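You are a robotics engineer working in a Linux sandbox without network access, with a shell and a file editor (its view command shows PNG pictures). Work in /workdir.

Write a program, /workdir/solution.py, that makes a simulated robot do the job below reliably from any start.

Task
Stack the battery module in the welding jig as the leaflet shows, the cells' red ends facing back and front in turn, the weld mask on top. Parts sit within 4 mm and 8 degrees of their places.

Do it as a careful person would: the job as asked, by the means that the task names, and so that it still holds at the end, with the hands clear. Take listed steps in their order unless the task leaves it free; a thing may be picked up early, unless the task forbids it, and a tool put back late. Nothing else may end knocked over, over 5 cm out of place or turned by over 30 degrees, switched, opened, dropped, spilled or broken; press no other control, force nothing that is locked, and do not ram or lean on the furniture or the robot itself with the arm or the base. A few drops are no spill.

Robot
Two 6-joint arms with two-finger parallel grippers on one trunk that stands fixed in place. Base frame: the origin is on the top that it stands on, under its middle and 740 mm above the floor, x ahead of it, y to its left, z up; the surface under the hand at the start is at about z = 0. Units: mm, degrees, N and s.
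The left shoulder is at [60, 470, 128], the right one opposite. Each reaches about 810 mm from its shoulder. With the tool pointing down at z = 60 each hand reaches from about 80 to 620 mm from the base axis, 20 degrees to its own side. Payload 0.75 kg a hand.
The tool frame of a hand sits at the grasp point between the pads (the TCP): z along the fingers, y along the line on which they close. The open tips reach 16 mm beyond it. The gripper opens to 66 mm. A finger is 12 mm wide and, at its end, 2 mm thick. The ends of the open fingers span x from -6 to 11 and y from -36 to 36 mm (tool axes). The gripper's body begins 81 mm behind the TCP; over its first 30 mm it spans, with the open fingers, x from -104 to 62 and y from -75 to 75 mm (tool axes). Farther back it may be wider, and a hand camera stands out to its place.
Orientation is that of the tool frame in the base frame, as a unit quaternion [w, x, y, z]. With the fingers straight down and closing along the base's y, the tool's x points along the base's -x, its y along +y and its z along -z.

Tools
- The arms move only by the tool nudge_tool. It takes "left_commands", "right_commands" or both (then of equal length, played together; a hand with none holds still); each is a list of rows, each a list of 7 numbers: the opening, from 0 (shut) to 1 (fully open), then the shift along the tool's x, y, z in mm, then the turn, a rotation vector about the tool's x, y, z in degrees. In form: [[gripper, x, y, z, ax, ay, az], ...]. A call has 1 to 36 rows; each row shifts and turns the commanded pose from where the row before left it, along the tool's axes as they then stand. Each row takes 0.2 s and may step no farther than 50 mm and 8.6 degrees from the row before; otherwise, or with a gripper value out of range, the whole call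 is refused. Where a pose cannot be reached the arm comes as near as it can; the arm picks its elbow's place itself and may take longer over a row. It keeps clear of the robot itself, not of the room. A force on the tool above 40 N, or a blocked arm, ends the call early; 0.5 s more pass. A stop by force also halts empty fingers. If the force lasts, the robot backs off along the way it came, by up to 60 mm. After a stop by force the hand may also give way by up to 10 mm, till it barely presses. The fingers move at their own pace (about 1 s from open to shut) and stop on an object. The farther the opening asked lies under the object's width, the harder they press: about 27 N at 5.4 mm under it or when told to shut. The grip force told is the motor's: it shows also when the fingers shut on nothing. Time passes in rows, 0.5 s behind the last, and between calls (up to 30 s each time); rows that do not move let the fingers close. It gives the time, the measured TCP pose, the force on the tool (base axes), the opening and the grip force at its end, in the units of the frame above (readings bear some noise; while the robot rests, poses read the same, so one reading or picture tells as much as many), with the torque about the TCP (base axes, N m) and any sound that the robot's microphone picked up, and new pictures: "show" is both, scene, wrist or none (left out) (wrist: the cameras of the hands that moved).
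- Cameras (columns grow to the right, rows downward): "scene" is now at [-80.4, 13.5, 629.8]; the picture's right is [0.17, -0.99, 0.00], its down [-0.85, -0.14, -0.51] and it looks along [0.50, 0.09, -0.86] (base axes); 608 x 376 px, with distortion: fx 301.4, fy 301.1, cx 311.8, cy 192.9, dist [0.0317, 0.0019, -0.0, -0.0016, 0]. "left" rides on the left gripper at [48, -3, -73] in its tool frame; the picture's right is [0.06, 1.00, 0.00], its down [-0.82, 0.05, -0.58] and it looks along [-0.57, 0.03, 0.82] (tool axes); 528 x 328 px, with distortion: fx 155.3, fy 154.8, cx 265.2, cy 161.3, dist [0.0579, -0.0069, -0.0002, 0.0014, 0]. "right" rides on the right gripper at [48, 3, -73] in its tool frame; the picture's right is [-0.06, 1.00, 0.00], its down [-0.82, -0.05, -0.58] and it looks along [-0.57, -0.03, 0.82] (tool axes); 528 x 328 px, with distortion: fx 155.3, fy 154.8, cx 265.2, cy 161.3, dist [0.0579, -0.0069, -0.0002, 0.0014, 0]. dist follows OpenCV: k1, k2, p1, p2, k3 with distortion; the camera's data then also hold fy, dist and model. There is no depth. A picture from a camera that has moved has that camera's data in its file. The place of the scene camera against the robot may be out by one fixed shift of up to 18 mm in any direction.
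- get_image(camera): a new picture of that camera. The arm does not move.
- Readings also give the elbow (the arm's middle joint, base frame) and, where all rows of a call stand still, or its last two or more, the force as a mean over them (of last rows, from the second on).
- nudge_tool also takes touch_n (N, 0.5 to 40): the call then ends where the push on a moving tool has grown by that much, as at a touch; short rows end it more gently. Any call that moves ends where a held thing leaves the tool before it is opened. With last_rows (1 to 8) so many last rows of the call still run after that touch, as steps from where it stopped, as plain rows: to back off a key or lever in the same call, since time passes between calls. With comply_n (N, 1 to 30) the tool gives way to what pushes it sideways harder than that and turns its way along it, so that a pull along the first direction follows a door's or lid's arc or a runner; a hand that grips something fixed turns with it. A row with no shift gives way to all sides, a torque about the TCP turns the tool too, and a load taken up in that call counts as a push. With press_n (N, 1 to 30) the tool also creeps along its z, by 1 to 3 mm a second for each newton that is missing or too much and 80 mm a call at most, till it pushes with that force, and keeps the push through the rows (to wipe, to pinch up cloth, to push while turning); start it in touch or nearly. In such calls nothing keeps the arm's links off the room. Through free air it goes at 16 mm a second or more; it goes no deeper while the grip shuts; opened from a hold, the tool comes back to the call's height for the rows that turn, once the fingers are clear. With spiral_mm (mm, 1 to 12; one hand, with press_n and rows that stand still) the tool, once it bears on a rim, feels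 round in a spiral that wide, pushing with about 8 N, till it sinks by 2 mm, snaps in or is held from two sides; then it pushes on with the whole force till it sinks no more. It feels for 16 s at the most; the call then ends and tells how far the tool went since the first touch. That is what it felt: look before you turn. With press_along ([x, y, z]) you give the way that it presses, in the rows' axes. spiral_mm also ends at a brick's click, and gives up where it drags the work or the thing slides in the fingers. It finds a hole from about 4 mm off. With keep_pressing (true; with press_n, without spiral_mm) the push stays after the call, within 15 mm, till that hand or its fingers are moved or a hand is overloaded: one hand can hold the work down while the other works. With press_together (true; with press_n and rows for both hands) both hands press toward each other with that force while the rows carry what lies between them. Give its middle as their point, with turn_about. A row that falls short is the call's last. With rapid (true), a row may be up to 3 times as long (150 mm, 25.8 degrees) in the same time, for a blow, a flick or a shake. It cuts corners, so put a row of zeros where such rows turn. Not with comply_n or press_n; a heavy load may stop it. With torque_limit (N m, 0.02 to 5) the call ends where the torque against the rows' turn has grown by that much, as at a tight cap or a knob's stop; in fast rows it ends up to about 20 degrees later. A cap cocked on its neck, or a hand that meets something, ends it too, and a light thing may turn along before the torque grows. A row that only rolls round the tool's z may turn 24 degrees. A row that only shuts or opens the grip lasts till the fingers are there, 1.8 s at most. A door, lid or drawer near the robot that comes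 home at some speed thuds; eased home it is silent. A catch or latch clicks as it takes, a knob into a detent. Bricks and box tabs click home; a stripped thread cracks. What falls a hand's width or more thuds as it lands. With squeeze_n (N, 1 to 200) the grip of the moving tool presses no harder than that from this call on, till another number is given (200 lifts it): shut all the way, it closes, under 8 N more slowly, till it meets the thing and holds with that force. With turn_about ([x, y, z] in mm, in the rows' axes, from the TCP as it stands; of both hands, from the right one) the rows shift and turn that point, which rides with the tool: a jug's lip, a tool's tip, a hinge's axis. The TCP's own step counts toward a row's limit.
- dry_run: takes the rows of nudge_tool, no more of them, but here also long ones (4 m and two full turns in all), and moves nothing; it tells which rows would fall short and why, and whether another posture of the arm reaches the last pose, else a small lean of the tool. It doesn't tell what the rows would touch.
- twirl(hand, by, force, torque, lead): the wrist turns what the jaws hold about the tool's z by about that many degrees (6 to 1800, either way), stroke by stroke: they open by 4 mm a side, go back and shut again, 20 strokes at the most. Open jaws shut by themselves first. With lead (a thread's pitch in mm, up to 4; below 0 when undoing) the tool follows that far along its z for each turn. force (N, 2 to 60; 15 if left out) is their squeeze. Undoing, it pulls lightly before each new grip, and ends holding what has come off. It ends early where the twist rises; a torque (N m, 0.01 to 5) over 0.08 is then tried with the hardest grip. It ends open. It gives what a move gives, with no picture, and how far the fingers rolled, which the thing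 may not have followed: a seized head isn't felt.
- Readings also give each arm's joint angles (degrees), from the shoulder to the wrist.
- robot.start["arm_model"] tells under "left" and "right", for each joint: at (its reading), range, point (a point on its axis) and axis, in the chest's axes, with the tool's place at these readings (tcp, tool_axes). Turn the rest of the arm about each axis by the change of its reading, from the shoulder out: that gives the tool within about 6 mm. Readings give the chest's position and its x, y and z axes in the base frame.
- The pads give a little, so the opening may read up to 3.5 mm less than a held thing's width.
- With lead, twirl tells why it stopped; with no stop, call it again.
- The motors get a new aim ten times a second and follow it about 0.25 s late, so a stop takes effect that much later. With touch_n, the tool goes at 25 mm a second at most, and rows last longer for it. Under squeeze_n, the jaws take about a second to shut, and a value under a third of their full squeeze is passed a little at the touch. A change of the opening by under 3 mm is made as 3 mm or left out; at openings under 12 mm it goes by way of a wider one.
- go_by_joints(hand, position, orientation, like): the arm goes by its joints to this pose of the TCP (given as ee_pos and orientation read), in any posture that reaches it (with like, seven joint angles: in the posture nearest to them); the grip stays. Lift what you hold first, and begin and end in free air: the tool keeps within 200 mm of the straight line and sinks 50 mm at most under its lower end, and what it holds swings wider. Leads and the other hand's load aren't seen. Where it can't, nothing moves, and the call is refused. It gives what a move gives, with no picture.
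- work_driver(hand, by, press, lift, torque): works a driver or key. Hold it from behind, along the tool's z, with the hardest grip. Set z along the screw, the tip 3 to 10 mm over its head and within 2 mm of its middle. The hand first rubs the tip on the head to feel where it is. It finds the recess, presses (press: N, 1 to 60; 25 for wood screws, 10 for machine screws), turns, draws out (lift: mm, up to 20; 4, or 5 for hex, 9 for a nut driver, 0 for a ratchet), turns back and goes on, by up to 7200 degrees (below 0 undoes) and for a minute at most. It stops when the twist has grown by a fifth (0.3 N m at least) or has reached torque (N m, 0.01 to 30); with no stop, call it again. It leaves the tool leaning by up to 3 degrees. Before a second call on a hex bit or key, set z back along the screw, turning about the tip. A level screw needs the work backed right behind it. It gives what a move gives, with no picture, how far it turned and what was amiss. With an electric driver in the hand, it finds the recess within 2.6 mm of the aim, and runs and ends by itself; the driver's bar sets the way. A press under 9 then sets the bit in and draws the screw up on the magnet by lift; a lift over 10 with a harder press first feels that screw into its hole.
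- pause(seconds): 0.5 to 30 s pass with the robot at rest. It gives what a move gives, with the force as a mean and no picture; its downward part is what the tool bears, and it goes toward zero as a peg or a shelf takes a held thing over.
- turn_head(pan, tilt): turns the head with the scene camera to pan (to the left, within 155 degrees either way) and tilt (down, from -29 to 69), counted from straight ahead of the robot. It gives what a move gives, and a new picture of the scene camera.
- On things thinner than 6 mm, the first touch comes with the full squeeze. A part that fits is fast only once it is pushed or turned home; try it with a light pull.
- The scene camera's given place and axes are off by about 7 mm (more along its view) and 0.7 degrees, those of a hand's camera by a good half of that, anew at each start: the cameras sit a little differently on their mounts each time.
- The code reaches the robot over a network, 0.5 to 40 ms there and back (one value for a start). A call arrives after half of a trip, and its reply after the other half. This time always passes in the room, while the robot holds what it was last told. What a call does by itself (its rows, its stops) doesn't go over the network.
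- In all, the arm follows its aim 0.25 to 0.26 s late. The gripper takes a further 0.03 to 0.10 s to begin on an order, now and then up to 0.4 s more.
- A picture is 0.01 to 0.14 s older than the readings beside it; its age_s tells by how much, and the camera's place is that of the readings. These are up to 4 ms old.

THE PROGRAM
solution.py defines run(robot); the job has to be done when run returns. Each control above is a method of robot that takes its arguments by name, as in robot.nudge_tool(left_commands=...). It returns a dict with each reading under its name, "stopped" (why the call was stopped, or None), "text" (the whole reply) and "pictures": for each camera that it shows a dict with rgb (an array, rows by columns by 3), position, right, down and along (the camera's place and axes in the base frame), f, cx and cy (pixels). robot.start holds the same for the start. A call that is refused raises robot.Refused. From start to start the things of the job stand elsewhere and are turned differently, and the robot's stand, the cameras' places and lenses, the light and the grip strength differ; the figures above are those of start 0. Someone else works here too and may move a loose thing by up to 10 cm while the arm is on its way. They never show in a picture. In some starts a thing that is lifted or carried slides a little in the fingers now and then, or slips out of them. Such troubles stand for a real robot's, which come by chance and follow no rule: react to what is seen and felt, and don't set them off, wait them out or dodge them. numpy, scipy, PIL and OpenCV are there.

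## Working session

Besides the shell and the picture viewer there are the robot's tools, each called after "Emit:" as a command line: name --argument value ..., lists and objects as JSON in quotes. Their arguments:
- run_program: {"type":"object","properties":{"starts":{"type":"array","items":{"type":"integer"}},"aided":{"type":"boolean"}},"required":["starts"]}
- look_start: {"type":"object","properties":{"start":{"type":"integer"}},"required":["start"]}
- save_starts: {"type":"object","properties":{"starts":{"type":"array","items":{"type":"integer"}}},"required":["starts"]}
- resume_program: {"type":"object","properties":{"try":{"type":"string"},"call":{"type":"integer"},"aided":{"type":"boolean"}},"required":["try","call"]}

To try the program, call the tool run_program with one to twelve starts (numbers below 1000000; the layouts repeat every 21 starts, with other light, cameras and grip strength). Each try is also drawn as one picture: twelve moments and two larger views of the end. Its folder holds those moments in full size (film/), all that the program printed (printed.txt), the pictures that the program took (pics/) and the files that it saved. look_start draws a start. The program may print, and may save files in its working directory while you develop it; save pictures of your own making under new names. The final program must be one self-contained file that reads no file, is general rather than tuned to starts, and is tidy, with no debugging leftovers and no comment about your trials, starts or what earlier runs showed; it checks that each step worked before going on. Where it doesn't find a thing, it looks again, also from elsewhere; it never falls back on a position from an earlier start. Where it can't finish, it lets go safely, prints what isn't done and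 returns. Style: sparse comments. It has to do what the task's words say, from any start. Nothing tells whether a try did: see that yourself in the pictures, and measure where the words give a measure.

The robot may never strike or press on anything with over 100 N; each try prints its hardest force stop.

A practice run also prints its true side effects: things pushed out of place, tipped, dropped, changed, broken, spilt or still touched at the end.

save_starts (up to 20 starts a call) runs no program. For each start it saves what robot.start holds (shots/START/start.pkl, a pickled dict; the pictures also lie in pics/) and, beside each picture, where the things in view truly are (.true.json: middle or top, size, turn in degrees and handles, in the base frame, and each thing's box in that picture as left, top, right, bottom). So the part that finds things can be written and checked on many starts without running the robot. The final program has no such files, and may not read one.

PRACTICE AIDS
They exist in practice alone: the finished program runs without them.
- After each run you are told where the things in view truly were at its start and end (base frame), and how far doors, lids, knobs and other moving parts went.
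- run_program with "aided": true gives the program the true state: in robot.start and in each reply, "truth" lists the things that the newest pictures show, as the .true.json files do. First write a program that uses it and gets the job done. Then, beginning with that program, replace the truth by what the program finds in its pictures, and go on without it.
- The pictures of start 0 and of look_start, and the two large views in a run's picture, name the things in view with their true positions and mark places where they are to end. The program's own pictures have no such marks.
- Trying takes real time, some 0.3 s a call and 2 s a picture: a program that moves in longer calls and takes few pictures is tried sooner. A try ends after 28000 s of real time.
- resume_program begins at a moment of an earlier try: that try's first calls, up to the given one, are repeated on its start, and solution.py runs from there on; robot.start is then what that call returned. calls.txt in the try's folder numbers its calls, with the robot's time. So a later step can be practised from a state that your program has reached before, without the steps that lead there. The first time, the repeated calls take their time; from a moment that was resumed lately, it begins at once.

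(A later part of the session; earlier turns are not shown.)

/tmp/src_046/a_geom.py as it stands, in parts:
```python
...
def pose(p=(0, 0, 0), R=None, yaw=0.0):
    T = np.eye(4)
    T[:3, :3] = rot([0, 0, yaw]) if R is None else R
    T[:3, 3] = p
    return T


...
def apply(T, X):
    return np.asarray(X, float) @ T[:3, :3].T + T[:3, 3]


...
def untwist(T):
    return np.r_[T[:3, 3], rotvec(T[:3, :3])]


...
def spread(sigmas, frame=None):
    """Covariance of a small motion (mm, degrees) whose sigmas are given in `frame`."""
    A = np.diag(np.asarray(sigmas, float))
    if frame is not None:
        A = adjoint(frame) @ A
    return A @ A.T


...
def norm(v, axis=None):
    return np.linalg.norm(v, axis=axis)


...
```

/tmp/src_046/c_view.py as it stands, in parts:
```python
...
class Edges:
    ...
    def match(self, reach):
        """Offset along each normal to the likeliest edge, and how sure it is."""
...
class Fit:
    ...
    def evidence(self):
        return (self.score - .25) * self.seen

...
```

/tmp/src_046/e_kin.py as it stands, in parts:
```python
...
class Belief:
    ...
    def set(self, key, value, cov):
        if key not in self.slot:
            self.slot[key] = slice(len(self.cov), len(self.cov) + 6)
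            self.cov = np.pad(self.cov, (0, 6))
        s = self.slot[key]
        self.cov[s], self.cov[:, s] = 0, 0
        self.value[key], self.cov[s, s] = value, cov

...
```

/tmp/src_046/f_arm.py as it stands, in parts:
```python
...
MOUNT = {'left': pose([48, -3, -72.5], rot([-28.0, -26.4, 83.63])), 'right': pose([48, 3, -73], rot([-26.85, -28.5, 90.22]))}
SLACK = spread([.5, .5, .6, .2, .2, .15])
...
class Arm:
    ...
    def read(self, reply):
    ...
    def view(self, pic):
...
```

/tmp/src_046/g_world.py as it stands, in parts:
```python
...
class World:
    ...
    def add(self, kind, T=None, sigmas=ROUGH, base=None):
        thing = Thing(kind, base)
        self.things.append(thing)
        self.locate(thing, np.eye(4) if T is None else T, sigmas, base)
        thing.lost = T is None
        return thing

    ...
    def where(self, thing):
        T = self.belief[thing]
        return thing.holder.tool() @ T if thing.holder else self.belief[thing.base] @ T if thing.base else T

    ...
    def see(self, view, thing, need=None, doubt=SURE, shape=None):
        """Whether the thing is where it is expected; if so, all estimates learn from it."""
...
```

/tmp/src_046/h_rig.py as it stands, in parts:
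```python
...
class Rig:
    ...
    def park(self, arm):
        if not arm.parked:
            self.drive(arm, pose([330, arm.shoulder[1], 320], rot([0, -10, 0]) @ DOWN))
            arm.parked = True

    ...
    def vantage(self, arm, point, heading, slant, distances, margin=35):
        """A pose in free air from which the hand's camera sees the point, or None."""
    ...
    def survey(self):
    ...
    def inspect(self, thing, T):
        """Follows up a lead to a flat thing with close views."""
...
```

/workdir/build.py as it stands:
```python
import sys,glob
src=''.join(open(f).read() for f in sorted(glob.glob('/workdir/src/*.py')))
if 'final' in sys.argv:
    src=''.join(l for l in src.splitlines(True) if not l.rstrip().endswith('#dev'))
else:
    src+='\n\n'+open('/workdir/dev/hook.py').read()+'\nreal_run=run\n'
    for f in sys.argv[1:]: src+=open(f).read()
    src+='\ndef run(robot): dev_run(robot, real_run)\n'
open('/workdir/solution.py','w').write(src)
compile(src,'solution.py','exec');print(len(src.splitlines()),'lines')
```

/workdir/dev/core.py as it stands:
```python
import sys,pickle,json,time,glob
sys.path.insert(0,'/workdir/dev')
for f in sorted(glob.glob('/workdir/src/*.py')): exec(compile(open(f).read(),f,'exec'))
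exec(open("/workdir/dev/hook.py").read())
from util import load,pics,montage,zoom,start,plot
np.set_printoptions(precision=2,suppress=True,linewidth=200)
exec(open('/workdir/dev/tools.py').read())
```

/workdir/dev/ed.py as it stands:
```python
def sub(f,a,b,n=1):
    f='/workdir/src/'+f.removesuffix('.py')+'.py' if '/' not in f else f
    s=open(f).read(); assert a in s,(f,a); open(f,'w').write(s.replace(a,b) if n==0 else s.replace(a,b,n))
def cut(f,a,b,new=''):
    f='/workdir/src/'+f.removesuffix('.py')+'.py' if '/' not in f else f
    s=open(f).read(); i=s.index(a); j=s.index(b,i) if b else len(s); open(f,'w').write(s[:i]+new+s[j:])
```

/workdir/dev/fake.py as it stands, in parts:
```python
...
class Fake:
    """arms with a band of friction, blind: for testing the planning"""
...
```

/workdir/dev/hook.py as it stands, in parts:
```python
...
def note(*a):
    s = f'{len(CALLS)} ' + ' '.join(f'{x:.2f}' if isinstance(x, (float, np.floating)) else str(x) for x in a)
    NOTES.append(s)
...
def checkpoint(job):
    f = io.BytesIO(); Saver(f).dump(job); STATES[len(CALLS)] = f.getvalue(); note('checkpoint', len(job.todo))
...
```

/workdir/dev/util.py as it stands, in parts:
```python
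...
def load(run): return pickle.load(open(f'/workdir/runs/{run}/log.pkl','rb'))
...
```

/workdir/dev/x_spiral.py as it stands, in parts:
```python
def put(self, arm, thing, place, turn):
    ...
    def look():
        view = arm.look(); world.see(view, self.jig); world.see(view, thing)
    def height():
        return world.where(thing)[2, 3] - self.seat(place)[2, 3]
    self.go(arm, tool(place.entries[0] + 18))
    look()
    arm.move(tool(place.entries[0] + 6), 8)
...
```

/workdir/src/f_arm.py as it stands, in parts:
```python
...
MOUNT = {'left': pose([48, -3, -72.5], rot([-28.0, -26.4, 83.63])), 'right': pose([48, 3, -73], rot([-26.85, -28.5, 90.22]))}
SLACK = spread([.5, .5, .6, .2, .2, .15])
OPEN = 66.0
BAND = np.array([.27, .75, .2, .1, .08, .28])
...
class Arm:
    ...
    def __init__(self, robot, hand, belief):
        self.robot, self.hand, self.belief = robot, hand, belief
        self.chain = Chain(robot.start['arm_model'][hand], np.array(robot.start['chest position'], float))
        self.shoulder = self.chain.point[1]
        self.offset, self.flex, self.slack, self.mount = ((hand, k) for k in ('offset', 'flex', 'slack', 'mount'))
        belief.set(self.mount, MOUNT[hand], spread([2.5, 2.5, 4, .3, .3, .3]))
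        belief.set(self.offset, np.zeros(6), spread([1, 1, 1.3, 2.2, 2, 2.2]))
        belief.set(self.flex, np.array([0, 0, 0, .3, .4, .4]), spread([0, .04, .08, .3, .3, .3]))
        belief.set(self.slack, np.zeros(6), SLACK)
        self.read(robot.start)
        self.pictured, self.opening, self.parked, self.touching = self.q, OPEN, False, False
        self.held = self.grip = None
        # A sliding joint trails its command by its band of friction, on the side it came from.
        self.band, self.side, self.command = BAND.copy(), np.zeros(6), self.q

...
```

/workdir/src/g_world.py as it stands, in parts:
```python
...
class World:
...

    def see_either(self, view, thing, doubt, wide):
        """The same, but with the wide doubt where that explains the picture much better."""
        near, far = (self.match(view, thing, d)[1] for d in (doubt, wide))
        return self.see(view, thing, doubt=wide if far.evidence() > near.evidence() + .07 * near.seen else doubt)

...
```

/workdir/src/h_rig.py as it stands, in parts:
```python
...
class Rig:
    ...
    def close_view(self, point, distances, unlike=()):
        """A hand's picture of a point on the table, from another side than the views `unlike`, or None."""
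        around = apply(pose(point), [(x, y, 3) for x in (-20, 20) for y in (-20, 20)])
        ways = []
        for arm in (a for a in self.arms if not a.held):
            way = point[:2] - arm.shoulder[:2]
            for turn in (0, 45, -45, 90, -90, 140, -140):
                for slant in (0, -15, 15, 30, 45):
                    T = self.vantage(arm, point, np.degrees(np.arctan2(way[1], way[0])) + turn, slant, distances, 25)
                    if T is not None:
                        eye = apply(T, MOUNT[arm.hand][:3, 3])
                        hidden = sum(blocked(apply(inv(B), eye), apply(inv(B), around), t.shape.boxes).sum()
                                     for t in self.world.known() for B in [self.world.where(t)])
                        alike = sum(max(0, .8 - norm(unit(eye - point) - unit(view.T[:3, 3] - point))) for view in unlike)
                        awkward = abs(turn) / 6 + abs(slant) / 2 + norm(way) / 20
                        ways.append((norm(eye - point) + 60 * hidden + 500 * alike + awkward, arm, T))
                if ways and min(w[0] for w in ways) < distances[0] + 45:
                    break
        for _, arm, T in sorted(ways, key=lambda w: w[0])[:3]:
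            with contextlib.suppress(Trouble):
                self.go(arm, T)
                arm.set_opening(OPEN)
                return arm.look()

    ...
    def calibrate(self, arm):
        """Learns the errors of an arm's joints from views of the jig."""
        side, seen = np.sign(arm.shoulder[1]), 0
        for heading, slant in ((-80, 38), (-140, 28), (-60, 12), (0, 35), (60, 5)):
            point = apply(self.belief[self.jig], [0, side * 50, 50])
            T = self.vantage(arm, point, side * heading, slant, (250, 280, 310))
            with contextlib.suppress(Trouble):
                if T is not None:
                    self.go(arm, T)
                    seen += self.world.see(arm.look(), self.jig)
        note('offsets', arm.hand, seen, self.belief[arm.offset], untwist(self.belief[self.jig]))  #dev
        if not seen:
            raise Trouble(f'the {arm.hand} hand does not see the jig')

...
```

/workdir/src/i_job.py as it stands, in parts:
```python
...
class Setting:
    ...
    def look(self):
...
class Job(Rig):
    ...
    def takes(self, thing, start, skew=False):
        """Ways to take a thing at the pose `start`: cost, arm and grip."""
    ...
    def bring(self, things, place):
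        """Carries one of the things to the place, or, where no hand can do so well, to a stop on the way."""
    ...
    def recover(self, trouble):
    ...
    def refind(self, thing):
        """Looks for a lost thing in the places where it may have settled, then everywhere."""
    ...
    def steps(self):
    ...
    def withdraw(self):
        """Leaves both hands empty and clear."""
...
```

View /workdir/pics/a.png

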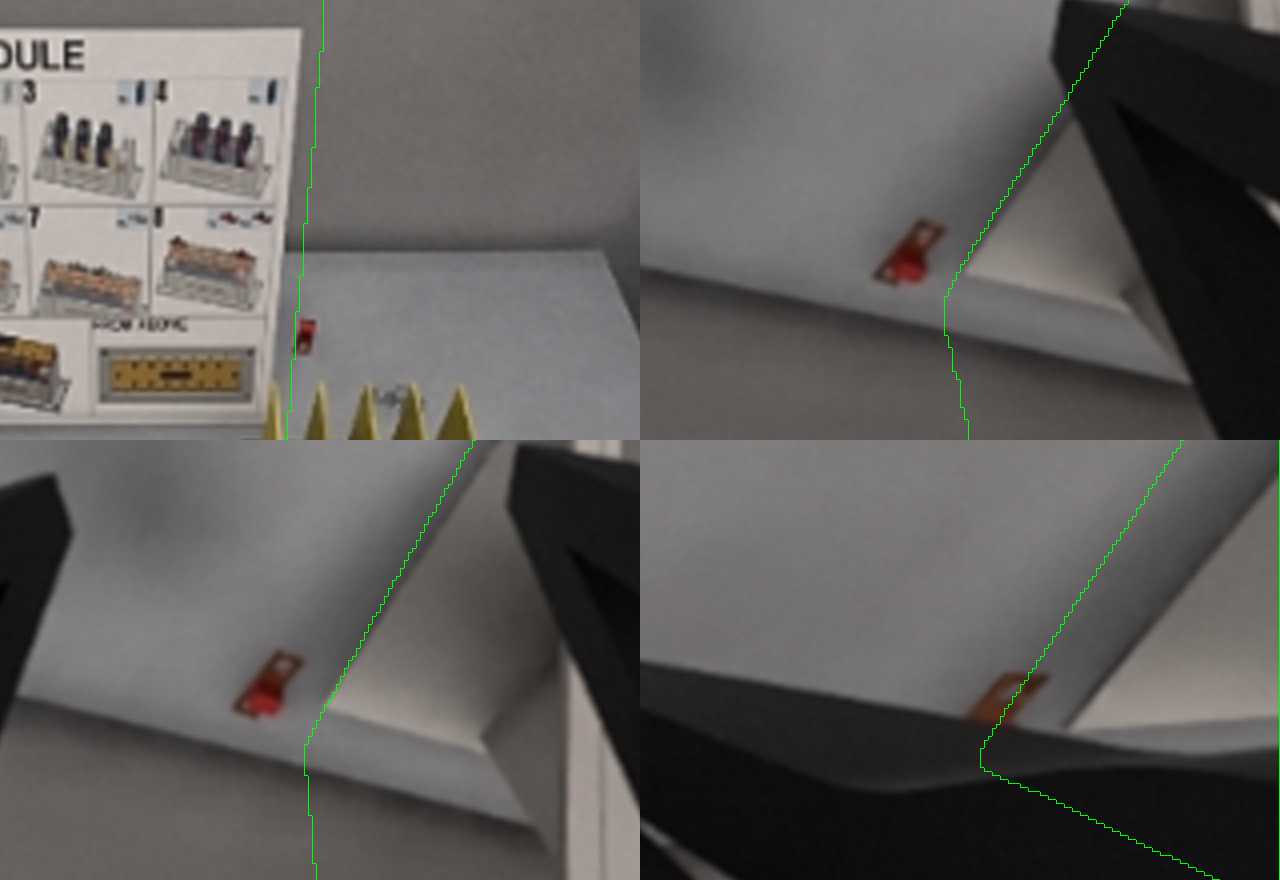

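```bash
cd /workdir; grep -n "^def \|^class " dev/tools.py dev/util.py; grep -n "class Fake" -A22 dev/tools.py; sed -n '1,/def put/p' src/i_job.py
```

```text
dev/tools.py:1:def draw(view,fits,s=3,crop=None,guess=False):
dev/tools.py:14:def geomfit(build,g,free,items,iters=4,verbose=True,reach=2.5):
dev/tools.py:44:def views():
dev/tools.py:49:def ortho(v,T,z,w,h,s):
dev/tools.py:56:def tri(*obs):
dev/tools.py:61:def showfits(run,ids,s=2,crop=None,cols=2):
dev/tools.py:73:def picfile(run,L,call,cam):
dev/tools.py:79:def getview(run,L,call,cam):
dev/util.py:2:def K(p): return np.array([[p['f'],0,p['cx']],[0,p.get('fy',p['f']),p['cy']],[0,0,1.]])
dev/util.py:3:def Rc(p): return np.array([p['right'],p['down'],p['along']],float).T
dev/util.py:4:def ray(p,uv):
dev/util.py:8:def onz(p,uv,z=0):
dev/util.py:11:def proj(p,X):
dev/util.py:14:def start(i): return pickle.load(open(f'/workdir/shots/{i}/start.pkl','rb'))
dev/util.py:15:def load(run): return pickle.load(open(f'/workdir/runs/{run}/log.pkl','rb'))
dev/util.py:16:def pics(run): return {l['tag'][4:]:list(l['d']['pictures'].values())[0] for l in load(run) if l['tag'].startswith('pic_')}
dev/util.py:17:def montage(ims,cols,out='/workdir/pics/a.png',labels=None,s=1):
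dev/util.py:26:def zoom(im,x,y,w,h,s,grid=20):
dev/util.py:33:def plot(series,title='',w=260,h=220):


# ---------------------------------------------------------------- the job

class Place:
    """Where a part is to be put: its pose in the base, and the rims it passes on the way down.

    A rim is its height over the seat and the edges of the part's underside that may be tipped in first."""

    def __init__(self, base, T, rims=()):
        self.base, self.T, self.rims = base, T, rims
        self.height = rims[0][0] if rims else 0


class Setting:
    """Putting down the part that an arm holds."""

    def __init__(self, job, arm, place, turn):
        self.job, self.world, self.arm, self.thing, self.place = job, job.world, arm, arm.held, place
        self.turn = pose(R=place.T[:3, :3]) @ pose(yaw=turn)

    def seat(self):
        return self.job.seat(self.place) @ pose(R=self.place.T[:3, :3].T)

    def tool(self, height=0, motion=np.eye(4)):
        return self.seat() @ raised(motion, height) @ self.turn @ inv(self.world.belief[self.thing])

    def point(self, edge=(0, 0, 0)):
        return apply(self.world.belief[self.thing] @ inv(self.turn), edge)

    def height(self):
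        return (inv(self.seat()) @ self.world.where(self.thing))[2, 3]

    def highest(self):
        """How far the highest corner of the underside is over its seat."""
        foot = self.thing.shape.foot
        return (apply(inv(self.seat()) @ self.world.where(self.thing), foot) - apply(self.turn, foot))[:, 2].max()

    def look(self):
        views = [self.arm.look()]
        if self.place.base:
            self.world.see(views[0], self.place.base, .35)
        # The hand's own camera sees a plate edge-on.
        if self.thing.kind == 'plate' and self.place.base is self.job.jig and self.height() > 40:
            views[:0] = self.job.side_views(self.arm, apply(self.seat(), [0, 0, 135]))
        self.job.check_held(self.arm, views, exact=bool(self.place.base))

    def come_over(self):
        """Brings the part level over its place; again, if it has swung in the fingers on the way."""
        headroom = 42 if self.thing.kind == 'plate' else 22 + self.thing.shape.foot.max() // 8
        heights = self.place.height + np.arange(headroom, 8, -4)
        for _ in range(3):
            height = next((h for h in heights if self.arm.joints_for(self.tool(h + 4)) is not None), heights[-1])
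            self.job.go(self.arm, self.tool(height))
            self.look()
            if tilt_of(self.world.where(self.thing) @ inv(self.seat() @ self.turn)) < 7:
                return

    def hover(self, height):
        self.arm.move(self.tool(height), 8)
        self.arm.touching = False
        self.look()

    def peck(self, rim, shift):
        """Hovers just over the rim and dips."""
        for _ in range(2):
            ready = self.arm.settle(self.tool(rim + 2.5, pose(shift)), self.point(), across=.55, turn=.7, tries=6)
            if ready:
                break
        note('  peck', ready, self.arm.miss(self.tool(rim + 2.5), self.point()))  #dev
        self.arm.plunge(self.height() - rim + 6, self.point())

    def tip_in(self, rim, edge):
        """Dips one edge in, slides it against its wall, and rights the part on the way down."""
        edge = np.array(edge, float)
        way = edge / norm(edge)

        def tool(tilt, offset, depth):
            R = rot(np.cross([0, 0, 1], way) * tilt * np.degrees(2 / norm(edge)))
            return self.tool(rim - depth, pose(edge + offset * way, R) @ pose(-edge))

        path = [tool(*step) for step in ((1, -3, -3), (1, -3, 2), (1, 2.5, 2.2), (.6, 2.5, 5), (0, 2, 10), (0, 0, 14))]
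        if any(self.arm.joints_for(T, self.arm.q) is None for T in path):
            return self.peck(rim, (0, 0, 0))
        self.arm.move(path[0], 6)
        self.arm.settle(path[0], self.point(edge), across=1.5, height=2, turn=1.5, tries=3)
        self.arm.settle(path[1], self.point(edge), across=1.5, height=.8, turn=1.5, tries=3)
        note('  tipped', self.arm.miss(path[1], self.point(edge)))  #dev
        self.arm.travel(self.arm.line(path[1], path[2]), 3)
        self.arm.touching = True
        note('  slid', self.arm.miss(path[1], self.point(edge)))  #dev
        self.arm.travel([q for a, b in zip(path[2:], path[3:]) for q in self.arm.line(a, b)], 4)

    def enter(self, rim, edges):
        shifts = [(0, 0, 0)] * 3 + [(0, .7, 0), (0, -.7, 0), (.7, 0, 0), (-.7, 0, 0), (0, 1.3, 0), (0, -1.3, 0), (0, 0, 0)]
        for attempt, shift in enumerate(shifts):
            self.hover(rim + 6)
            if edges and attempt % 3 < 2:
                self.tip_in(rim, edges[attempt % len(edges)])
            else:
                self.peck(rim, shift)
            if self.height() < rim - 2:
                self.look()
            note('entry', rim, attempt, self.height() - rim, self.highest() - rim, self.arm.miss(self.tool(self.height()), self.point()))  #dev
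            if self.highest() < rim - 1.5:
                return
        raise Trouble(f'the {self.thing.kind} does not go in')

    def sink(self):
        """Goes down to the seat by stages, and gives up where the part catches."""
        for _ in range(6):
            if self.height() > 12:
                goal = max(self.height() - 18, 4)
                self.arm.move(self.tool(goal), 6)
                miss = self.arm.miss(self.tool(goal), self.point())
                note('  sink', goal, miss)  #dev
                if miss[2] < -11 or norm(miss[:2]) > 7:
                    return False
        for attempt, shift in enumerate(((0, 0, 0), (0, 0, 0), (0, 2, 0), (0, -2, 0), (2, 0, 0), (-2, 0, 0))):
            if attempt:
                self.arm.move(self.tool(self.height() + 2), 4)
            self.arm.move(self.tool(-3 - min(attempt, 2), pose(shift)), 4)
            self.arm.touching = True
            self.look()
            note('seat', self.height(), self.highest(), self.arm.miss(self.tool(), self.point()))  #dev
            if self.highest() < (min(2.4 + .4 * attempt, 3.6) if self.place.base else 4.5 + attempt):
                return True
        return False

    def lower(self):
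        # A part pinched by its edge may sit aslant in the fingers, so it is left where the table stops it.
        if self.arm.grip.edgewise:
            with contextlib.suppress(Trouble):
                self.sink()
            return self.arm.relax()
        for _ in range(3):
            for rim, edges in self.place.rims:
                self.enter(rim, edges)
            if self.sink():
                return self.arm.relax()
        raise Trouble(f'the {self.thing.kind} does not go down')


class Job(Rig):

    # ---- planning

    def seat(self, place):
        return self.belief[place.base] @ place.T if place.base else place.T

    def access(self, arm, tool, rise, width, room, up=None):
        """The cost of coming straight down to a pose of the tool."""
        up = way_out(tool) if up is None else up
        # With the hand lying flat, the forearm cannot pass the trunk.
        past_trunk = tool[2, 2] > -.7 and tool[1, 3] * np.sign(arm.shoulder[1]) < -160
        if up[2] < .6 or tool[2, 2] > .1 or past_trunk:
            return np.inf
        balls, q, cost, cramped = hand_balls(width), None, 0.0, False
        for T in (raised(tool, height, up) for height in (0, rise / 2, rise)):
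            gap = room.clearance(T, balls)
            q = arm.joints_for(T, q) if gap >= 1.5 else None
            if q is None or q[2] < 20:
                return np.inf
            margin = np.minimum(q - arm.chain.low, arm.chain.high - q).min()
            cost = max(cost, max(0, 42 - q[2]) ** 2 / 60 + max(0, 8 - margin) / 2 + max(0, 5 - gap))
            cramped = cramped or self.cramped(arm, q)
        return cost + (self.squeeze(arm, tool, rise, width) if cramped else 0)

    @staticmethod
    def depth(thing, hold, up=UP):
        """How far the fingertips reach down a thing, with the tool at the pose `hold` in its frame."""
        return ((thing.shape.corners - apply(hold, TIPS)) @ up).max()

    def takes(self, thing, start, skew=False):
        """Ways to take a thing at the pose `start`: cost, arm and grip."""
        fallen, ways = not upright(start), []
        room = Room(self.world, [thing], [(thing.shape, start)] if fallen else [])
        fitting = (grip for grip in thing.shape.grips if (bool(grip.skew), grip.rescue) == (skew, fallen))
        for grip, arm in itertools.product(fitting, self.arms):
            if skew and sum(way[0] < grip.cost + 8 for way in ways) > 4:
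                break
            tool, up, own_up = grip.way_in(start)
            if up[2] > .6:
                cost = grip.cost + fallen * (tilt_of(tool @ pose(R=DOWN)) / 30) ** 2 + 4 * thing.tried.count((arm, grip))
                cost += self.access(arm, tool, self.depth(thing, grip.T, own_up) + grip.rise, grip.gap, room, up)
                ways += [(cost + norm(start[:2, 3] - arm.shoulder[:2]) / 100, arm, grip)] * int(cost < np.inf)
        return sorted(ways, key=lambda way: way[0])

    def plan(self, thing, takes, place):
        """The best of these ways to carry a thing to a place: cost, thing, arm, grip and the thing's turn."""
        room, best = Room(self.world, [thing]), (np.inf,)
        for cost, arm, grip in takes:
            if cost > best[0] or grip.rescue and place.base and (thing.kind != 'plate' or grip.lean > 20):
                continue
            for turn in range(0, 360, thing.shape.period):
                tool = self.seat(place) @ pose(yaw=turn) @ grip.T
                total = cost + self.access(arm, tool, place.height + 18, grip.release, room)
                if total < best[0]:
                    best = total, thing, arm, grip, turn
        return best

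    def stops(self, thing, anywhere=False):
        """Places where one hand may leave a thing for the other, the best first."""
        world = self.world
        if thing.kind == 'plate':
            taken = [self.belief[t][1, 3] for t in world.known() if t.base is self.jig and t is not thing]
            free = [y for y in SLOTS if all(abs(y - other) > 10 for other in taken)]
            free.sort(key=lambda y: abs(y + self.belief[self.jig][1, 3]))
            yield from (Place(self.jig, pose([0, y, FLOOR]), [(WALL_TOP - FLOOR, ())]) for y in free)
            if not anywhere:
                return
        room, balls = Room(world, [thing]), shape_balls(thing.shape)
        fallen = thing.holder.grip.rescue if thing.holder else not upright(world.where(thing))
        rests, step = thing.shape.rests[:None if fallen else 1], 40 if fallen and thing.shape.overturns else 20
        spots = [(x, step * k) for x in range(60, 441, step) for k in range(-8, 9)]
        spots.sort(key=lambda p: np.hypot(p[0] - 60, abs(p[1]) + 470))
        for rest, (margin, stride) in itertools.product(rests, ((40, 1), (20, 3))):
            yaws = range(0, thing.shape.period if upright(rest) else 360, 45)
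            poses = (pose([x, y, 0], yaw=yaw) @ rest for x, y in spots[::stride] for yaw in yaws)
            clear = (Place(None, T) for T in poses if room.clearance(T, balls, floor=False) >= margin)
            yield from itertools.islice(clear, 4 * step)

    def leads_on(self, thing, stop, place):
        """Whether a thing left at a stop can go on well: to its place, or if it lies there, towards standing up."""
        start = self.seat(stop) if stop.base else thing.shape.toppled(stop.T)
        ways = self.takes(thing, start)
        if upright(start):
            return self.plan(thing, ways, place)[0] < 13
        return any(grip.lean < tilt_of(start) - 35 for _, _, grip in ways)

    def pushes(self, thing):
        """Ways to push a thing with a fingertip to where a hand can take it: arm, opening, first pose and shift."""
        T, room, crowd = self.world.where(thing), Room(self.world, [thing]), Room(self.world)
        body, hands = shape_balls(thing.shape, T), {opening: hand_balls(opening) for opening in (12, OPEN)}
        middle, top = body[:, :3].mean(0) * [1, 1, 0], body[:, 2].max()

        def tools(heading, distance):
            turn = pose(middle, yaw=heading)
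            along, beside, z = apply(inv(turn), body[:, :3]).T
            slants = [(roll, -lean, 0) for lean in (0, 20, 40) for roll in (0, 22, -22)]
            fingers = itertools.product((.4, .6, .8), slants, range(0, 360, 45), ((12, 0), (OPEN, 1), (OPEN, -1)), (4, 8))
            for share, slant, yaw, (opening, side), back in fingers:
                rear = along[(z > share * top) & (abs(beside) < 10)].min(initial=0)
                tool = turn @ pose([rear - back, 0, share * top], rot([0, 0, yaw]) @ rot(slant) @ DOWN)
                tool, shift = tool @ pose(-TIPS - [0, side * opening / 2, 0]), (distance + back) * turn[:3, 0]
                stages = [(crowd, tool), (room, pose(shift) @ tool), (room, pose(shift / 2) @ tool)]
                if all(r.clearance(at, hands[opening]) > 2 for r, at in stages):
                    yield from ((arm, opening, tool, shift) for arm in self.arms
                                if all(self.access(arm, at, top + 15, opening, r) < 14 for r, at in stages[:2]))

        for distance, heading in itertools.product((30, 60, 100, 150, 210), range(0, 360, 15)):
            path = [pose(s * rot([0, 0, heading])[:, 0]) for s in np.linspace(0, distance, 6)]
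            gaps = [room.clearance(shift, body, floor=False) for shift in path]
            if min(gaps) > min(gaps[0], 5) - 1 and gaps[-1] > 12 and self.takes(thing, thing.shape.toppled(path[-1] @ T)):
                yield from tools(heading, distance)

    # ---- handling

    def sight(self, arm, thing, doubt, wide=None, need=None):
        """A hand's picture that shows a thing where it is expected."""
        world, view, doubt = self.world, arm.look(), spread(doubt)
        if not thing.base or world.see(view, thing.base, .28) or thing.base is self.jig:
            if world.see_either(view, thing, doubt, spread(wide)) if wide else world.see(view, thing, need, doubt):
                return view
        raise Missing(thing)

    def check_held(self, arm, views, exact=True):
        """Makes sure that the fingers still have their thing, and sees how it sits in them."""
        if arm.width < arm.grip.least:
            raise Trouble(f'the {arm.held.kind} slipped out')
        if not arm.grip.edgewise and not self.world.see_held(views, arm.held) and exact and arm.held.kind not in LINKS:
            raise Trouble(f'the {arm.held.kind} sits askew in the fingers')

    def pick(self, arm, thing, grip):
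        note('carry', thing.kind, arm.hand, untwist(self.world.where(thing)), 'lean', grip.lean, grip.most, grip.skew, grip.rescue)  #dev
        world = self.world
        _, up, own_up = grip.way_in(world.where(thing))
        depth = self.depth(thing, grip.T, own_up)
        loose = np.array([1, 1, 1, .5, .5, .5] if grip.rescue else [1, 1, .2, .05, .05, 1])
        need = .27 if grip.edgewise else thing.shape.need

        def tool(height=0):
            return raised(grip.way_in(world.where(thing))[0], height, up)

        thing.tried.append((arm, grip))
        arm.opening = grip.gap
        self.go(arm, tool(depth + grip.rise))
        self.sight(arm, thing, 1.5 * loose, None if thing.base or grip.rescue else [6, 6, .3, .1, .1, 7], need)
        arm.move(tool(depth + 8))
        view = self.sight(arm, thing, .3 * loose, need=need - .12)
        if not grip.rescue and world.mistaken(view, thing):
            raise Trouble(f'the {thing.kind} lies otherwise than it seemed')
        arm.settle(tool(depth + 5), across=1.2, height=2.5, turn=1.2)
        arm.move(tool(1), 8)
        # Fingertips that are a little low catch in the carrier's holes.
        for height in (0, 2) if thing.kind == 'carrier' else (0,):
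            if height:
                arm.set_opening(grip.gap)
            arm.settle(tool(height), across=.9, height=.9, turn=.8)
            note('grip miss', arm.miss(tool(), TIPS))  #dev
            thing.handled = True
            arm.set_opening(0)
            note('width', arm.width)  #dev
            if arm.width < grip.most:
                break
        if not grip.least < arm.width < grip.most:
            raise Trouble(f'the fingers did not get the {thing.kind}')
        rims = [(thing.base.shape.top - thing.base.shape.holds[2], ())] if thing.base and thing.base.shape.holds else ()
        home = thing.place or Place(thing.base, self.belief[thing] if grip.rescue else flat(self.belief[thing]), rims)
        miss = untwist(inv(PADS) @ inv(arm.tool()) @ world.where(thing) @ grip.approach @ PADS) * [1, 0, 1, 0, 1, 0]
        held = PADS @ twist(miss) @ inv(PADS) @ inv(grip.T)
        self.belief.set(thing, held, spread([1, .2, .8, .5 + grip.skew / 5, 1.5, .6 + grip.skew / 3], inv(held) @ PADS))
        thing.holder, thing.base, arm.held, arm.grip = arm, None, thing, grip
        thing.haunts = [home]
        if not home.base and foot_gap(apply(home.T, shape_balls(thing.shape)[:, :3])).min() < 5:
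            self.draw_out(arm)
            home.T = flat(world.where(thing) @ inv(home.T), 0) @ home.T
        arm.rise(min(35, depth + grip.rise))
        self.check_held(arm, [arm.look()])
        left = self.depth(thing, inv(self.belief[thing]), own_up)
        note('depth', depth, left)  #dev
        if left < .5 * depth:
            raise Trouble(f'the {thing.kind} hangs too low in the fingers')

    def draw_out(self, arm):
        """Draws a part out from under the foot of an arm, just clear of the table."""
        room, load = Room(self.world, [self.world.stand]), shape_balls(arm.held.shape, self.belief[arm.held])
        X = apply(arm.tool(), load[:, :3])
        start, ways = raised(arm.tool(), np.clip(24 - X[foot_gap(X) < max(foot_gap(X).min(), 0) + 5, 2].max(), 0, 10)), []
        for heading, distance, yaw in itertools.product(range(0, 360, 20), range(10, 101, 10), (0, -12, 12)):
            shift = distance * rot([0, 0, heading])[:, 0]
            path = [pose(start[:3, 3] + s * shift, rot([0, 0, s * yaw]) @ start[:3, :3]) for s in (.25, .5, .75, 1)]
            gaps = [foot_gap(apply(T, load[:, :3])).min() for T in (start, *path)]
            if gaps[-1] > 12 and min(gaps) > gaps[0] - 1:
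                toll = sum(max(0, 12 - room.clearance(T, load, floor=False)) ** 2 for T in path)
                ways.append((distance + 2 * abs(yaw) + toll, path[-1]))
        for _, goal in sorted(ways, key=lambda way: way[0]):
            if self.access(arm, goal, 35, arm.width, Room(self.world)) < 14:
                note('  draw', _, goal[:3, 3] - arm.tool()[:3, 3], yaw_of(goal @ inv(start)))  #dev
                arm.move(start, 4)
                return arm.travel(arm.line(start, goal), 6)

    def shove(self, thing):
        """Pushes a thing that no hand can take out into the open, and leaves it to be looked for afresh."""
        for arm, opening, tool, shift in itertools.islice(self.pushes(thing), 1):
            note('shove', thing.kind, arm.hand, opening, untwist(tool), shift)  #dev
            T = self.world.where(thing)
            beside, rise = inv(T) @ tool, shape_balls(thing.shape, T)[:, 2].max() + 15
            arm.opening, thing.handled = opening, True
            self.go(arm, raised(tool, rise))
            self.world.see(arm.look(), thing, doubt=spread([1.5, 1.5, 1.5, .7, .7, .7]))
            tool = pose((self.world.where(thing) @ beside)[:3, 3], tool[:3, :3])
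            arm.settle(raised(tool, rise - 8), across=1.2, height=2.5, turn=1.5)
            for goal in (tool, pose(shift) @ tool, pose(shift - 5 * unit(shift)) @ tool):
                arm.move(goal, 5)
            self.back_off(arm)
        thing.lost, thing.haunts = True, []

    def put(self, arm, place, turn=0):
```

```bash
cd /workdir; sed -n '/def put/,/def refind/p' src/i_job.py; grep -rn "class Fake" dev/*.py | head -3; cat dev/mkres.py
```

```text
    def put(self, arm, place, turn=0):
        thing, setting = arm.held, Setting(self, arm, place, turn)
        note('put', thing.kind, bool(place.base), untwist(place.T))  #dev
        thing.haunts = [place, *thing.haunts[-1:]]
        setting.come_over()
        setting.lower()
        arm.set_opening(arm.grip.release)
        thing.holder, arm.held, thing.place = None, None, place
        sigmas = [.8, .8, 1.2, .7, .7, 1] if place.base else [2, 2, .5, .2, .2, 2 + arm.grip.skew / 3]
        self.world.locate(thing, place.T @ pose(yaw=turn), sigmas, place.base)
        arm.rise(self.depth(thing, arm.grip.T, self.belief[thing][2, :3]) + 20)
        # What has been righted, or seems not to sit, is looked at afresh.
        thing.lost = arm.grip.rescue and not place.base
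        if not thing.lost:
            self.sight(arm, thing, [0] * 6, [2, 2, 4, 3, 3, 3])
            thing.lost = place.base is self.jig and not self.sits(thing, place)
        note('placed', thing.kind, untwist(inv(place.T @ pose(yaw=turn)) @ self.belief[thing]))  #dev

    def sits(self, thing, place):
        miss = untwist(inv(self.seat(place)) @ self.world.where(thing))
        return norm(miss[:3]) < 3 and np.hypot(norm(miss[3:5]), wrap(miss[5], thing.shape.period)) < 5

    def bring(self, things, place):
        """Carries one of the things to the place, or, where no hand can do so well, to a stop on the way."""
        world = self.world
        takes = {t: self.takes(t, world.where(t)) for t in things}
        direct = min((self.plan(t, takes[t], place) for t in things), key=lambda plan: plan[0])
        for thing in sorted(things, key=lambda t: takes[t][0][0] if takes[t] else np.inf) if direct[0] > 14 else ():
            ways = takes[thing]
            if not ways or ways[0][0] > 13:
                ways = sorted(ways + self.takes(thing, world.where(thing), skew=True), key=lambda way: way[0])
            ways = [way for way in ways if way[0] < ways[0][0] + 10][:40]
            for stop in self.stops(thing) if ways else ():
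                first = self.plan(thing, ways, stop)
                if first[0] < min(direct[0], ways[0][0] + 10) and self.leads_on(thing, stop, place):
                    _, _, arm, grip, _ = first
                    self.pick(arm, thing, grip)
                    self.set_down(arm, [stop], lambda other: self.leads_on(thing, other, place))
                    return thing.tried.clear()
        if direct[0] == np.inf:
            for thing in (t for t in things if not t.base):
                self.shove(thing)
            raise Trouble(f'no hand can bring the {things[0].kind} to its place')
        _, thing, arm, grip, turn = direct
        self.pick(arm, thing, grip)
        self.put(arm, place, turn)

    def set_down(self, arm, places, suits=lambda place: True, anywhere=False):
        """Puts what an arm holds in one of these places, or at another stop."""
        thing, room, tries = arm.held, Room(self.world), 0
        for place, turn in itertools.product([*places, *self.stops(thing, anywhere)], range(0, 360, thing.shape.period)):
            if tries > (2 if place.base else 5):
                continue
            tool = Setting(self, arm, place, turn).tool()
            if self.access(arm, tool, place.height + 22, arm.grip.release, room) < 14 and suits(place):
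                try:
                    return self.put(arm, place, turn)
                except Trouble:
                    tries += 1
                    self.back_off(arm)
                    if not arm.held:
                        raise
        raise Trouble(f'the {thing.kind} cannot be put down')

    def unload(self, arm, anywhere=False):
        """Puts what an arm holds back where it was, or elsewhere."""
        try:
            if arm.held:
                self.set_down(arm, [] if arm.grip.rescue else arm.held.haunts[-1:], anywhere=anywhere)
        except Trouble:
            if not arm.held or arm.held.kind == 'plate' and not anywhere:
                raise
            self.shed(arm)

    def shed(self, arm):
        """Lets go of a load that cannot be held level, after lowering it so that the table turns it back."""
        thing, room = arm.held, Room(self.world)
        swing = rotvec((self.belief[thing] @ arm.grip.T)[:3, :3])[1]
        height = 25 + thing.shape.foot.max() * abs(np.sin(swing * RAD))
        for stop in self.stops(thing, anywhere=True):
            tool = stop.T @ inv(swung(-swing) @ self.belief[thing])
            if not stop.base and self.access(arm, tool, height, arm.grip.release, room) < 14:
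                note('shed', thing.kind, swing, untwist(stop.T))  #dev
                self.go(arm, raised(tool, height))
                with contextlib.suppress(Trouble):
                    arm.move(raised(tool, -2), 5)
                arm.relax()
                arm.set_opening(arm.grip.release)
                self.lose(arm)
                return self.back_off(arm)
        raise Trouble(f'the {thing.kind} cannot be put down')

    def lose(self, arm):
        thing, T = arm.held, self.world.where(arm.held)
        thing.holder = arm.held = thing.place = None
        self.world.locate(thing, T, ROUGH)
        thing.lost = True

    def back_off(self, arm):
        """Lifts a hand straight up, till it and its load are clear."""
        arm.relax()
        if arm.held and arm.width < arm.grip.least:
            self.lose(arm)
        if not arm.held and arm.opening == 0:
            arm.set_opening(min(OPEN, arm.width + 10))
        balls = hand_balls(max(arm.width, arm.opening))
        if arm.held:
            balls = np.concatenate([balls, shape_balls(arm.held.shape, self.belief[arm.held])])
        for _ in range(8):
            if Room(self.world).clearance(arm.tool(), balls) > 12 or arm.rise(20) < 10:
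                break

    def recover(self, trouble):
        for arm in self.arms:
            if not arm.parked:
                self.back_off(arm)
            self.unload(arm)
        if isinstance(trouble, Missing):
            thing, base = trouble.thing, trouble.thing.base
            if base and base.shape.holds:
                view = self.close_view(self.world.where(base)[:3, 3], (240, 280, 320))
                if not (view and self.world.see(view, base, doubt=spread([3, 3, 0, 0, 0, 2]))):
                    thing = base
            if base and thing is not base:
                thing.haunts.insert(0, thing.place or Place(base, self.belief[thing]))
            thing.lost = True

    def refind(self, thing):
dev/fake.py:2:class Fake:
import sys,pickle,subprocess
run,call,n=sys.argv[1],int(sys.argv[2]),int(sys.argv[3])
L=pickle.load(open(f'/workdir/runs/{run}/log.pkl','rb'))
open('/tmp/x_state.py','w').write(f'STATE={L["states"][call]!r}\nNSTEP={n}\n')
print(subprocess.run(['python','build.py','/tmp/x_state.py','dev/x_res.py',*sys.argv[4:]],cwd='/workdir',capture_output=True,text=True).stdout)
```

```bash
cd /workdir/dev; cat fake.py x_res.py; cat > t_b.py <<'E'
from core import *
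exec(open('fake.py').read())
import glob
L=load('045_start133')
k=sorted(L['states'])[-2]
import inspect
print(inspect.signature(Fake.__init__))
E
python t_b.py; ls ../shots | head -30 | tr '\n' ' '
```

```text
from core import *
class Fake:
    """arms with a band of friction, blind: for testing the planning"""
    class Refused(Exception): pass
    def __init__(s,i):
        s.start=start(i);s.d={k:v for k,v in s.start.items()};s.n=0
        s.ch={h:Chain(s.start['arm_model'][h],np.array(s.start['chest position'],float)) for h in('left','right')}
        s.q={h:np.array(s.start[h+'_joint angles'])[JOINTS] for h in s.ch};s.c=dict(s.q);s.rows=0;s.thick=0
    def nudge_tool(s,show=None,**k):
        for h in s.ch:
            for r in k.get(h+'_commands',[]):
                assert norm(r[1:4])<=50 and norm(r[4:])<=8.6,r
                c=s.ch[h].solve(s.ch[h].fk(s.c[h])@twist(np.array(r[1:])),s.c[h]);assert c is not None
                s.c[h]=c;q=s.q[h]=np.clip(s.q[h],c-BAND,c+BAND)
                T=s.ch[h].fk(q);x,y,z,w=Rotation.from_matrix(T[:3,:3]).as_quat();s.rows+=1
                s.d.update({h+'_ee_pos':T[:3,3],h+'_orientation':[w,x,y,z],h+'_joint angles':np.insert(q,2,0),h+'_gripper_width':max(r[0]*66,s.thick)})
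        s.n+=1
        return dict(s.d,stopped=None,pictures={})
    def dry_run(s,**k):
        s.dry=getattr(s,'dry',0)+1;bad=[]
        for h in s.ch:
            c=s.c[h];T=s.ch[h].fk(c)
            for n,r in enumerate(k.get(h+'_commands',[])):
                T=T@twist(np.array(r[1:]));q=s.ch[h].ik(T)
                if q is None or q[2]>151 or s.body.clearance(T,WIDE_HAND,False)<14: bad.append(str(n+1))
        return dict(text='left hand would fall short: row '+', '.join(bad)+' (row 1' if bad else 'fine')
    def turn_head(s,**k): return dict(s.d)
def real_run(robot):
    job = restore(STATE, robot)
    job.todo = job.todo[:NSTEP]
    try:
        job.finish()
    except Trouble as t:
        print('Stopped', t)
    job.withdraw()
(s, i)
0 1 10 11 12 13 14 15 16 17 18 19 2 3 4 5 6 7 8 9 
```

```bash
cd /workdir/dev; cat > t_b.py <<'E'
from core import *
exec(open('fake.py').read())
def setup():
    r=Fake(147%21); job=Job(r); w=job.world; r.body=job.body
    job.jig=w.add('jig',pose([248,70,0])); w.add('leaflet',pose([504,57,0])); w.add('table',pose([748,70,0])); w.add('rack',pose([450,-230,0],yaw=0))
    w.area=(0,725,-500,600)
    for a in job.arms: job.park(a)
    return job,w
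job,w=setup(); arm=job.arms[1]
for p in ([686,-196],[697,-184],[710,-180],[715,-250],[720,-400]):
    point=np.r_[p,0.]
    way=point[:2]-arm.shoulder[:2]
    out=[]
    for turn in (0,45,-45,90,-90,140,-140,20,-20):
        for slant in (0,-15,15,30,45,55,65):
            T=job.vantage(arm,point,np.degrees(np.arctan2(way[1],way[0]))+turn,slant,(150,180,210,250,290,330),25)
            if T is not None: out.append((turn,slant,int(norm(apply(T,MOUNT['right'][:3,3])-point))))
    print(p,out)
    for yaw in (0,45,90,135):
        t=w.add('red link',pose([*p,0],yaw=yaw))
        print('   ',yaw,[(round(c,1),g.lean,g.skew) for c,a,g in job.takes(t,w.where(t))[:2]],[(round(c,1),g.lean,g.skew) for c,a,g in job.takes(t,w.where(t),True)[:2]])
        w.things.remove(t)
E
python t_b.py; sed -n 1,72p ../src/d_models.py
```

```text
[686, -196] [(0, 30, 329), (0, 45, 249), (0, 55, 250), (45, 45, 329), (45, 55, 290), (45, 65, 249), (-45, 45, 330), (-45, 55, 330), (-45, 65, 329), (20, 30, 330), (20, 45, 210), (20, 55, 180), (20, 65, 149), (-20, 45, 330), (-20, 55, 289), (-20, 65, 290)]
    0 [] [(np.float64(21.3), np.float64(35.0), np.float64(33.1058907144937)), (np.float64(21.6), np.float64(45.0), np.float64(23.259406699226016))]
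    45 [] [(np.float64(17.1), np.float64(54.99999999999999), np.float64(10.0)), (np.float64(18.9), np.float64(54.99999999999999), np.float64(12.206555615733702))]
    90 [] [(np.float64(19.6), np.float64(35.0), np.float64(24.413111231467404)), (np.float64(20.1), np.float64(29.999999999999993), np.float64(23.259406699226016))]
    135 [] [(np.float64(21.1), np.float64(54.99999999999999), np.float64(10.0)), (np.float64(22.9), np.float64(54.99999999999999), np.float64(12.206555615733702))]
[697, -184] [(0, 30, 330), (0, 45, 290), (0, 55, 250), (45, 55, 330), (45, 65, 289), (-45, 55, 330), (-45, 65, 329), (20, 45, 250), (20, 55, 179), (20, 65, 179), (-20, 45, 329), (-20, 55, 330), (-20, 65, 290)]
    0 [] [(np.float64(29.7), np.float64(54.99999999999999), np.float64(23.259406699226016))]
    45 [] [(np.float64(26.9), np.float64(54.99999999999999), np.float64(33.1058907144937))]
    90 [] [(np.float64(25.7), np.float64(54.99999999999999), np.float64(23.259406699226016))]
    135 [] [(np.float64(30.9), np.float64(54.99999999999999), np.float64(33.1058907144937))]
[710, -180] [(0, 45, 290), (0, 55, 290), (45, 65, 329), (-45, 65, 329), (20, 45, 249), (20, 55, 210), (20, 65, 180), (-20, 45, 330), (-20, 55, 330), (-20, 65, 329)]
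    0 [] []
    45 [] []
    90 [] []
    135 [] []
[715, -250] [(0, 30, 330), (0, 45, 180), (0, 55, 179), (45, 55, 330), (45, 65, 249), (20, 45, 249), (20, 55, 180), (20, 65, 180), (-20, 30, 290), (-20, 45, 250), (-20, 55, 250), (-20, 65, 249)]
    0 [] [(np.float64(19.1), np.float64(29.999999999999993), np.float64(14.0)), (np.float64(19.8), np.float64(35.0), np.float64(14.0))]
    45 [] [(np.float64(16.4), np.float64(35.0), np.float64(14.0)), (np.float64(17.6), np.float64(35.0), np.float64(12.206555615733702))]
    90 [] [(np.float64(23.0), np.float64(29.999999999999993), np.float64(14.0)), (np.float64(23.7), np.float64(35.0), np.float64(14.0))]
    135 [] [(np.float64(20.3), np.float64(35.0), np.float64(14.0)), (np.float64(21.6), np.float64(35.0), np.float64(12.206555615733702))]
[720, -400] [(0, 30, 290), (0, 45, 179), (0, 55, 180), (-45, 45, 250), (-45, 55, 180), (-45, 65, 179), (140, -15, 250), (20, 45, 209), (20, 55, 180), (20, 65, 149), (-20, 30, 330), (-20, 45, 179), (-20, 55, 150), (-20, 65, 150)]
    0 [(np.float64(15.3), np.float64(29.999999999999993), np.float64(0.0))] [(np.float64(12.7), np.float64(35.0), np.float64(10.0)), (np.float64(13.6), np.float64(35.0), np.float64(7.0))]
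    45 [] [(np.float64(16.0), np.float64(35.0), np.float64(30.0)), (np.float64(17.4), np.float64(54.99999999999999), np.float64(20.0))]
    90 [(np.float64(19.3), np.float64(29.999999999999993), np.float64(0.0))] [(np.float64(16.7), np.float64(35.0), np.float64(10.0)), (np.float64(17.3), np.float64(35.0), np.float64(7.0))]
    135 [] [(np.float64(16.0), np.float64(35.0), np.float64(30.0)), (np.float64(17.4), np.float64(54.99999999999999), np.float64(20.0))]


# ---------------------------------------------------------------- the things of the job
# Each is modelled as it lies in the jig: x to the back, y to the left, z up from its underside.

PITCH, PIN_Y, STUD_X = 32.3, 113.05, 18.0
FLOOR, WALL_TOP, POST_TOP, PIN_TOP = 12.0, 70.6, 120.0, 160.0
TABLE_HALF, TABLE_DEPTH = 605.0, 825.0
BAYS = PITCH * np.arange(2.5, -3, -1)
SLOTS = PITCH * np.arange(2, -3, -1)
PINS, STUDS = [(0, -PIN_Y), (0, PIN_Y)], list(itertools.product((-STUD_X, STUD_X), BAYS))
TRAY_SPOTS = [(x, y) for x in (-52, 52) for y in (-62, 0, 62)]
RACK_SPOTS = [(0, y) for y in (-72, -36, 0, 36, 72)]
DOWN = np.diag([-1.0, 1, -1])
TIPS = np.array([5, 0, 16.0])
PADS = pose(TIPS - [0, 0, 4])


class Grip:
    """A way to hold a shape: the tool's pose T in its frame, and the fingers' openings.

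    A skew grip, for tight spots, comes in rolled and turned, at the pose `approach`, and lets the closing fingers turn
    the part. A rescue grip is for a part that has fallen over. In an edgewise one the hand's camera sees little of it."""

    def __init__(self, T, cost, thick, gap, release, roll=0, yaw=0, rescue=False, edgewise=False):
        tips = pose(apply(T, TIPS))
        self.T, self.approach = T, tips @ pose(R=rot([0, 0, yaw]) @ T[:3, :3] @ rot([roll, 0, 0])) @ pose(-TIPS)
        self.rescue, self.edgewise, self.gap, self.release = rescue, edgewise, gap, release
        self.skew, self.lean = 0 if edgewise else np.hypot(roll, yaw), tilt_of(T @ pose(R=DOWN))
        self.cost, self.rise = cost + abs(roll) / 3 + abs(yaw) / 6, 12 if self.skew else 30
        self.least, self.most = max(thick - 4.5, .6), gap - 3 if edgewise else thick + 2 + self.skew / 4

    def way_in(self, T):
        """For a part at pose T: the tool's pose, and the direction it comes from in the base and in the part's frame."""
        if not self.rescue:
            return flat(T) @ self.approach, UP, UP
        tool = T @ self.approach
        up = way_out(tool, 0)
        return tool, up, up @ T[:3, :3]


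def grips(closing, tips, leans, spots=(0,), cost=0, **details):
    """Grips from above, closing at an angle to the shape's y, with the fingertips at a height over its underside."""
    ways = []
    for lean, flip, spot in itertools.product(leans, (0, 180), spots):
        T = pose([0, spot, tips + 5 * abs(np.sin(lean * RAD))], rot([0, 0, closing + flip]) @ rot([0, -lean, 0]) @ DOWN)
        ways.append(Grip(T @ pose(-TIPS), cost + abs(lean) / 8 + abs(spot) / 20, **details))
    return ways


def rescue_grips(closing, spots, beyond, cost=0, **details):
    """Grips from all round a closing axis (0 for x, 1 for y, 2 for z), with the fingertips so far beyond a spot."""
    y = np.eye(3)[closing]
    z = np.roll(y, 1)
    ways = []
    for angle, flip, spot, reach in itertools.product(range(0, 360, 15), (0, 180), spots, beyond):
        T = pose(spot, rot(angle * y) @ np.c_[np.cross(y, z), y, z] @ rot([0, 0, flip])) @ pose(reach * UP - TIPS)
        lean = tilt_of(T @ pose(R=DOWN))
        ways.append(Grip(T, cost + min(lean / 30, 3) ** 2 - (reach - max(beyond)) / 3, rescue=True, **details))
    return ways


def turning_grips(spots, thick, gap):
    """Rescue grips for a flat part that lies upside down: on a long edge to turn it over, or across it to move it."""
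    rolls = [0, *(e * roll for roll in (15, 30, 38, 45) for e in (-1, 1))]
    ways = [Grip(pose(spot, rot([0, -90 * np.sign(spot[0]), 0]) @ rot([0, 0, flip])) @ pose(reach * UP - TIPS),
                 10 - reach / 1.5, thick, gap, 16, roll, rescue=True, edgewise=True)
            for spot, reach, roll, flip in itertools.product(spots, (15, 12, 10), rolls, (90, 270))]
    x, _, z = spots[0]
    return ways + [grip for grip in rescue_grips(0, [(0, 0, z)], [6], 12, thick=2 * x, gap=66, release=66) if grip.lean > 145]
```

```bash
cd /workdir; python - <<'E'
import sys; sys.path.insert(0,'dev')
from ed import *
sub('f_arm',"SLACK = spread([.5, .5, .6, .2, .2, .15])\n","OFFSET, SLACK = spread([1, 1, 1.3, 2.2, 2, 2.2]), spread([.5, .5, .6, .2, .2, .15])\n")
sub('f_arm',"belief.set(self.offset, np.zeros(6), spread([1, 1, 1.3, 2.2, 2, 2.2]))","belief.set(self.offset, np.zeros(6), OFFSET)")
sub('g_world','''    def see_either(self''','''    def align(self, view, thing):
        """Starts the errors of an arm's wrist joints from the guess that best explains its first picture."""
        def merit(guess):
            self.belief.set(view.source.offset, guess, OFFSET)
            return self.match(view, thing)[1].evidence() - 2 * norm(guess)

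        guesses = [e * size * np.eye(6)[joint] for joint, size in ((3, 7), (4, 7), (5, 7), (5, 13)) for e in (-1, 1)]
        self.belief.set(view.source.offset, max([np.zeros(6), *guesses], key=merit), OFFSET)
        note('align', self.belief[view.source.offset])  #dev

    def see_either(self''')
sub('h_rig','''                    seen += self.world.see(arm.look(), self.jig)
''','''                    view = arm.look()
                    if not seen:
                        self.world.align(view, self.jig)
                    seen += self.world.see(view, self.jig)
''')
sub('h_rig','''            for turn in (0, 45, -45, 90, -90, 140, -140):
                for slant in (0, -15, 15, 30, 45):''','''            for turn in (0, 45, -45, 90, -90, 140, -140, 20, -20):
                for slant in (0, -15, 15, 30, 45, 55):''')
sub('h_rig',"awkward = abs(turn) / 6 + abs(slant) / 2 + norm(way) / 20","awkward = abs(turn) / 6 + abs(slant) / 2 + 4 * max(0, slant - 45) + norm(way) / 20")
E
cat > dev/x_far.py <<'E'
def real_run(robot):
    job = Job(robot)
    try:
        job.survey()
        print([t.kind for t in job.world.things if t.lost])
        red = next(t for t in job.world.things if t.kind == 'red link')
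        if red.lost: job.refind(red)
        print(red.lost, untwist(job.world.where(red)))
        job.todo = job.steps()
        checkpoint(job)
        if job.world.where(red)[0, 3] > 640:
            for _ in range(4):
                try:
                    if red.lost: job.refind(red)
                    job.bring([red], job.todo[-2][1])
                    print('brought', untwist(job.world.where(red)))
                    break
                except Trouble as t:
                    print('T', t); note('TROUBLE', t); job.recover(t)
    except Trouble as t:
        print('Stopped', t)
    job.withdraw()
E
python build.py dev/x_far.py; grep -l "offsets.* 9\. \]" runs/04*/notes.txt; grep -l "offsets.*-6\.7" runs/04*/notes.txt
```

```text
2491 lines
runs/045_start135/notes.txt
runs/044_start127/notes.txt
runs/045_start136/notes.txt
```

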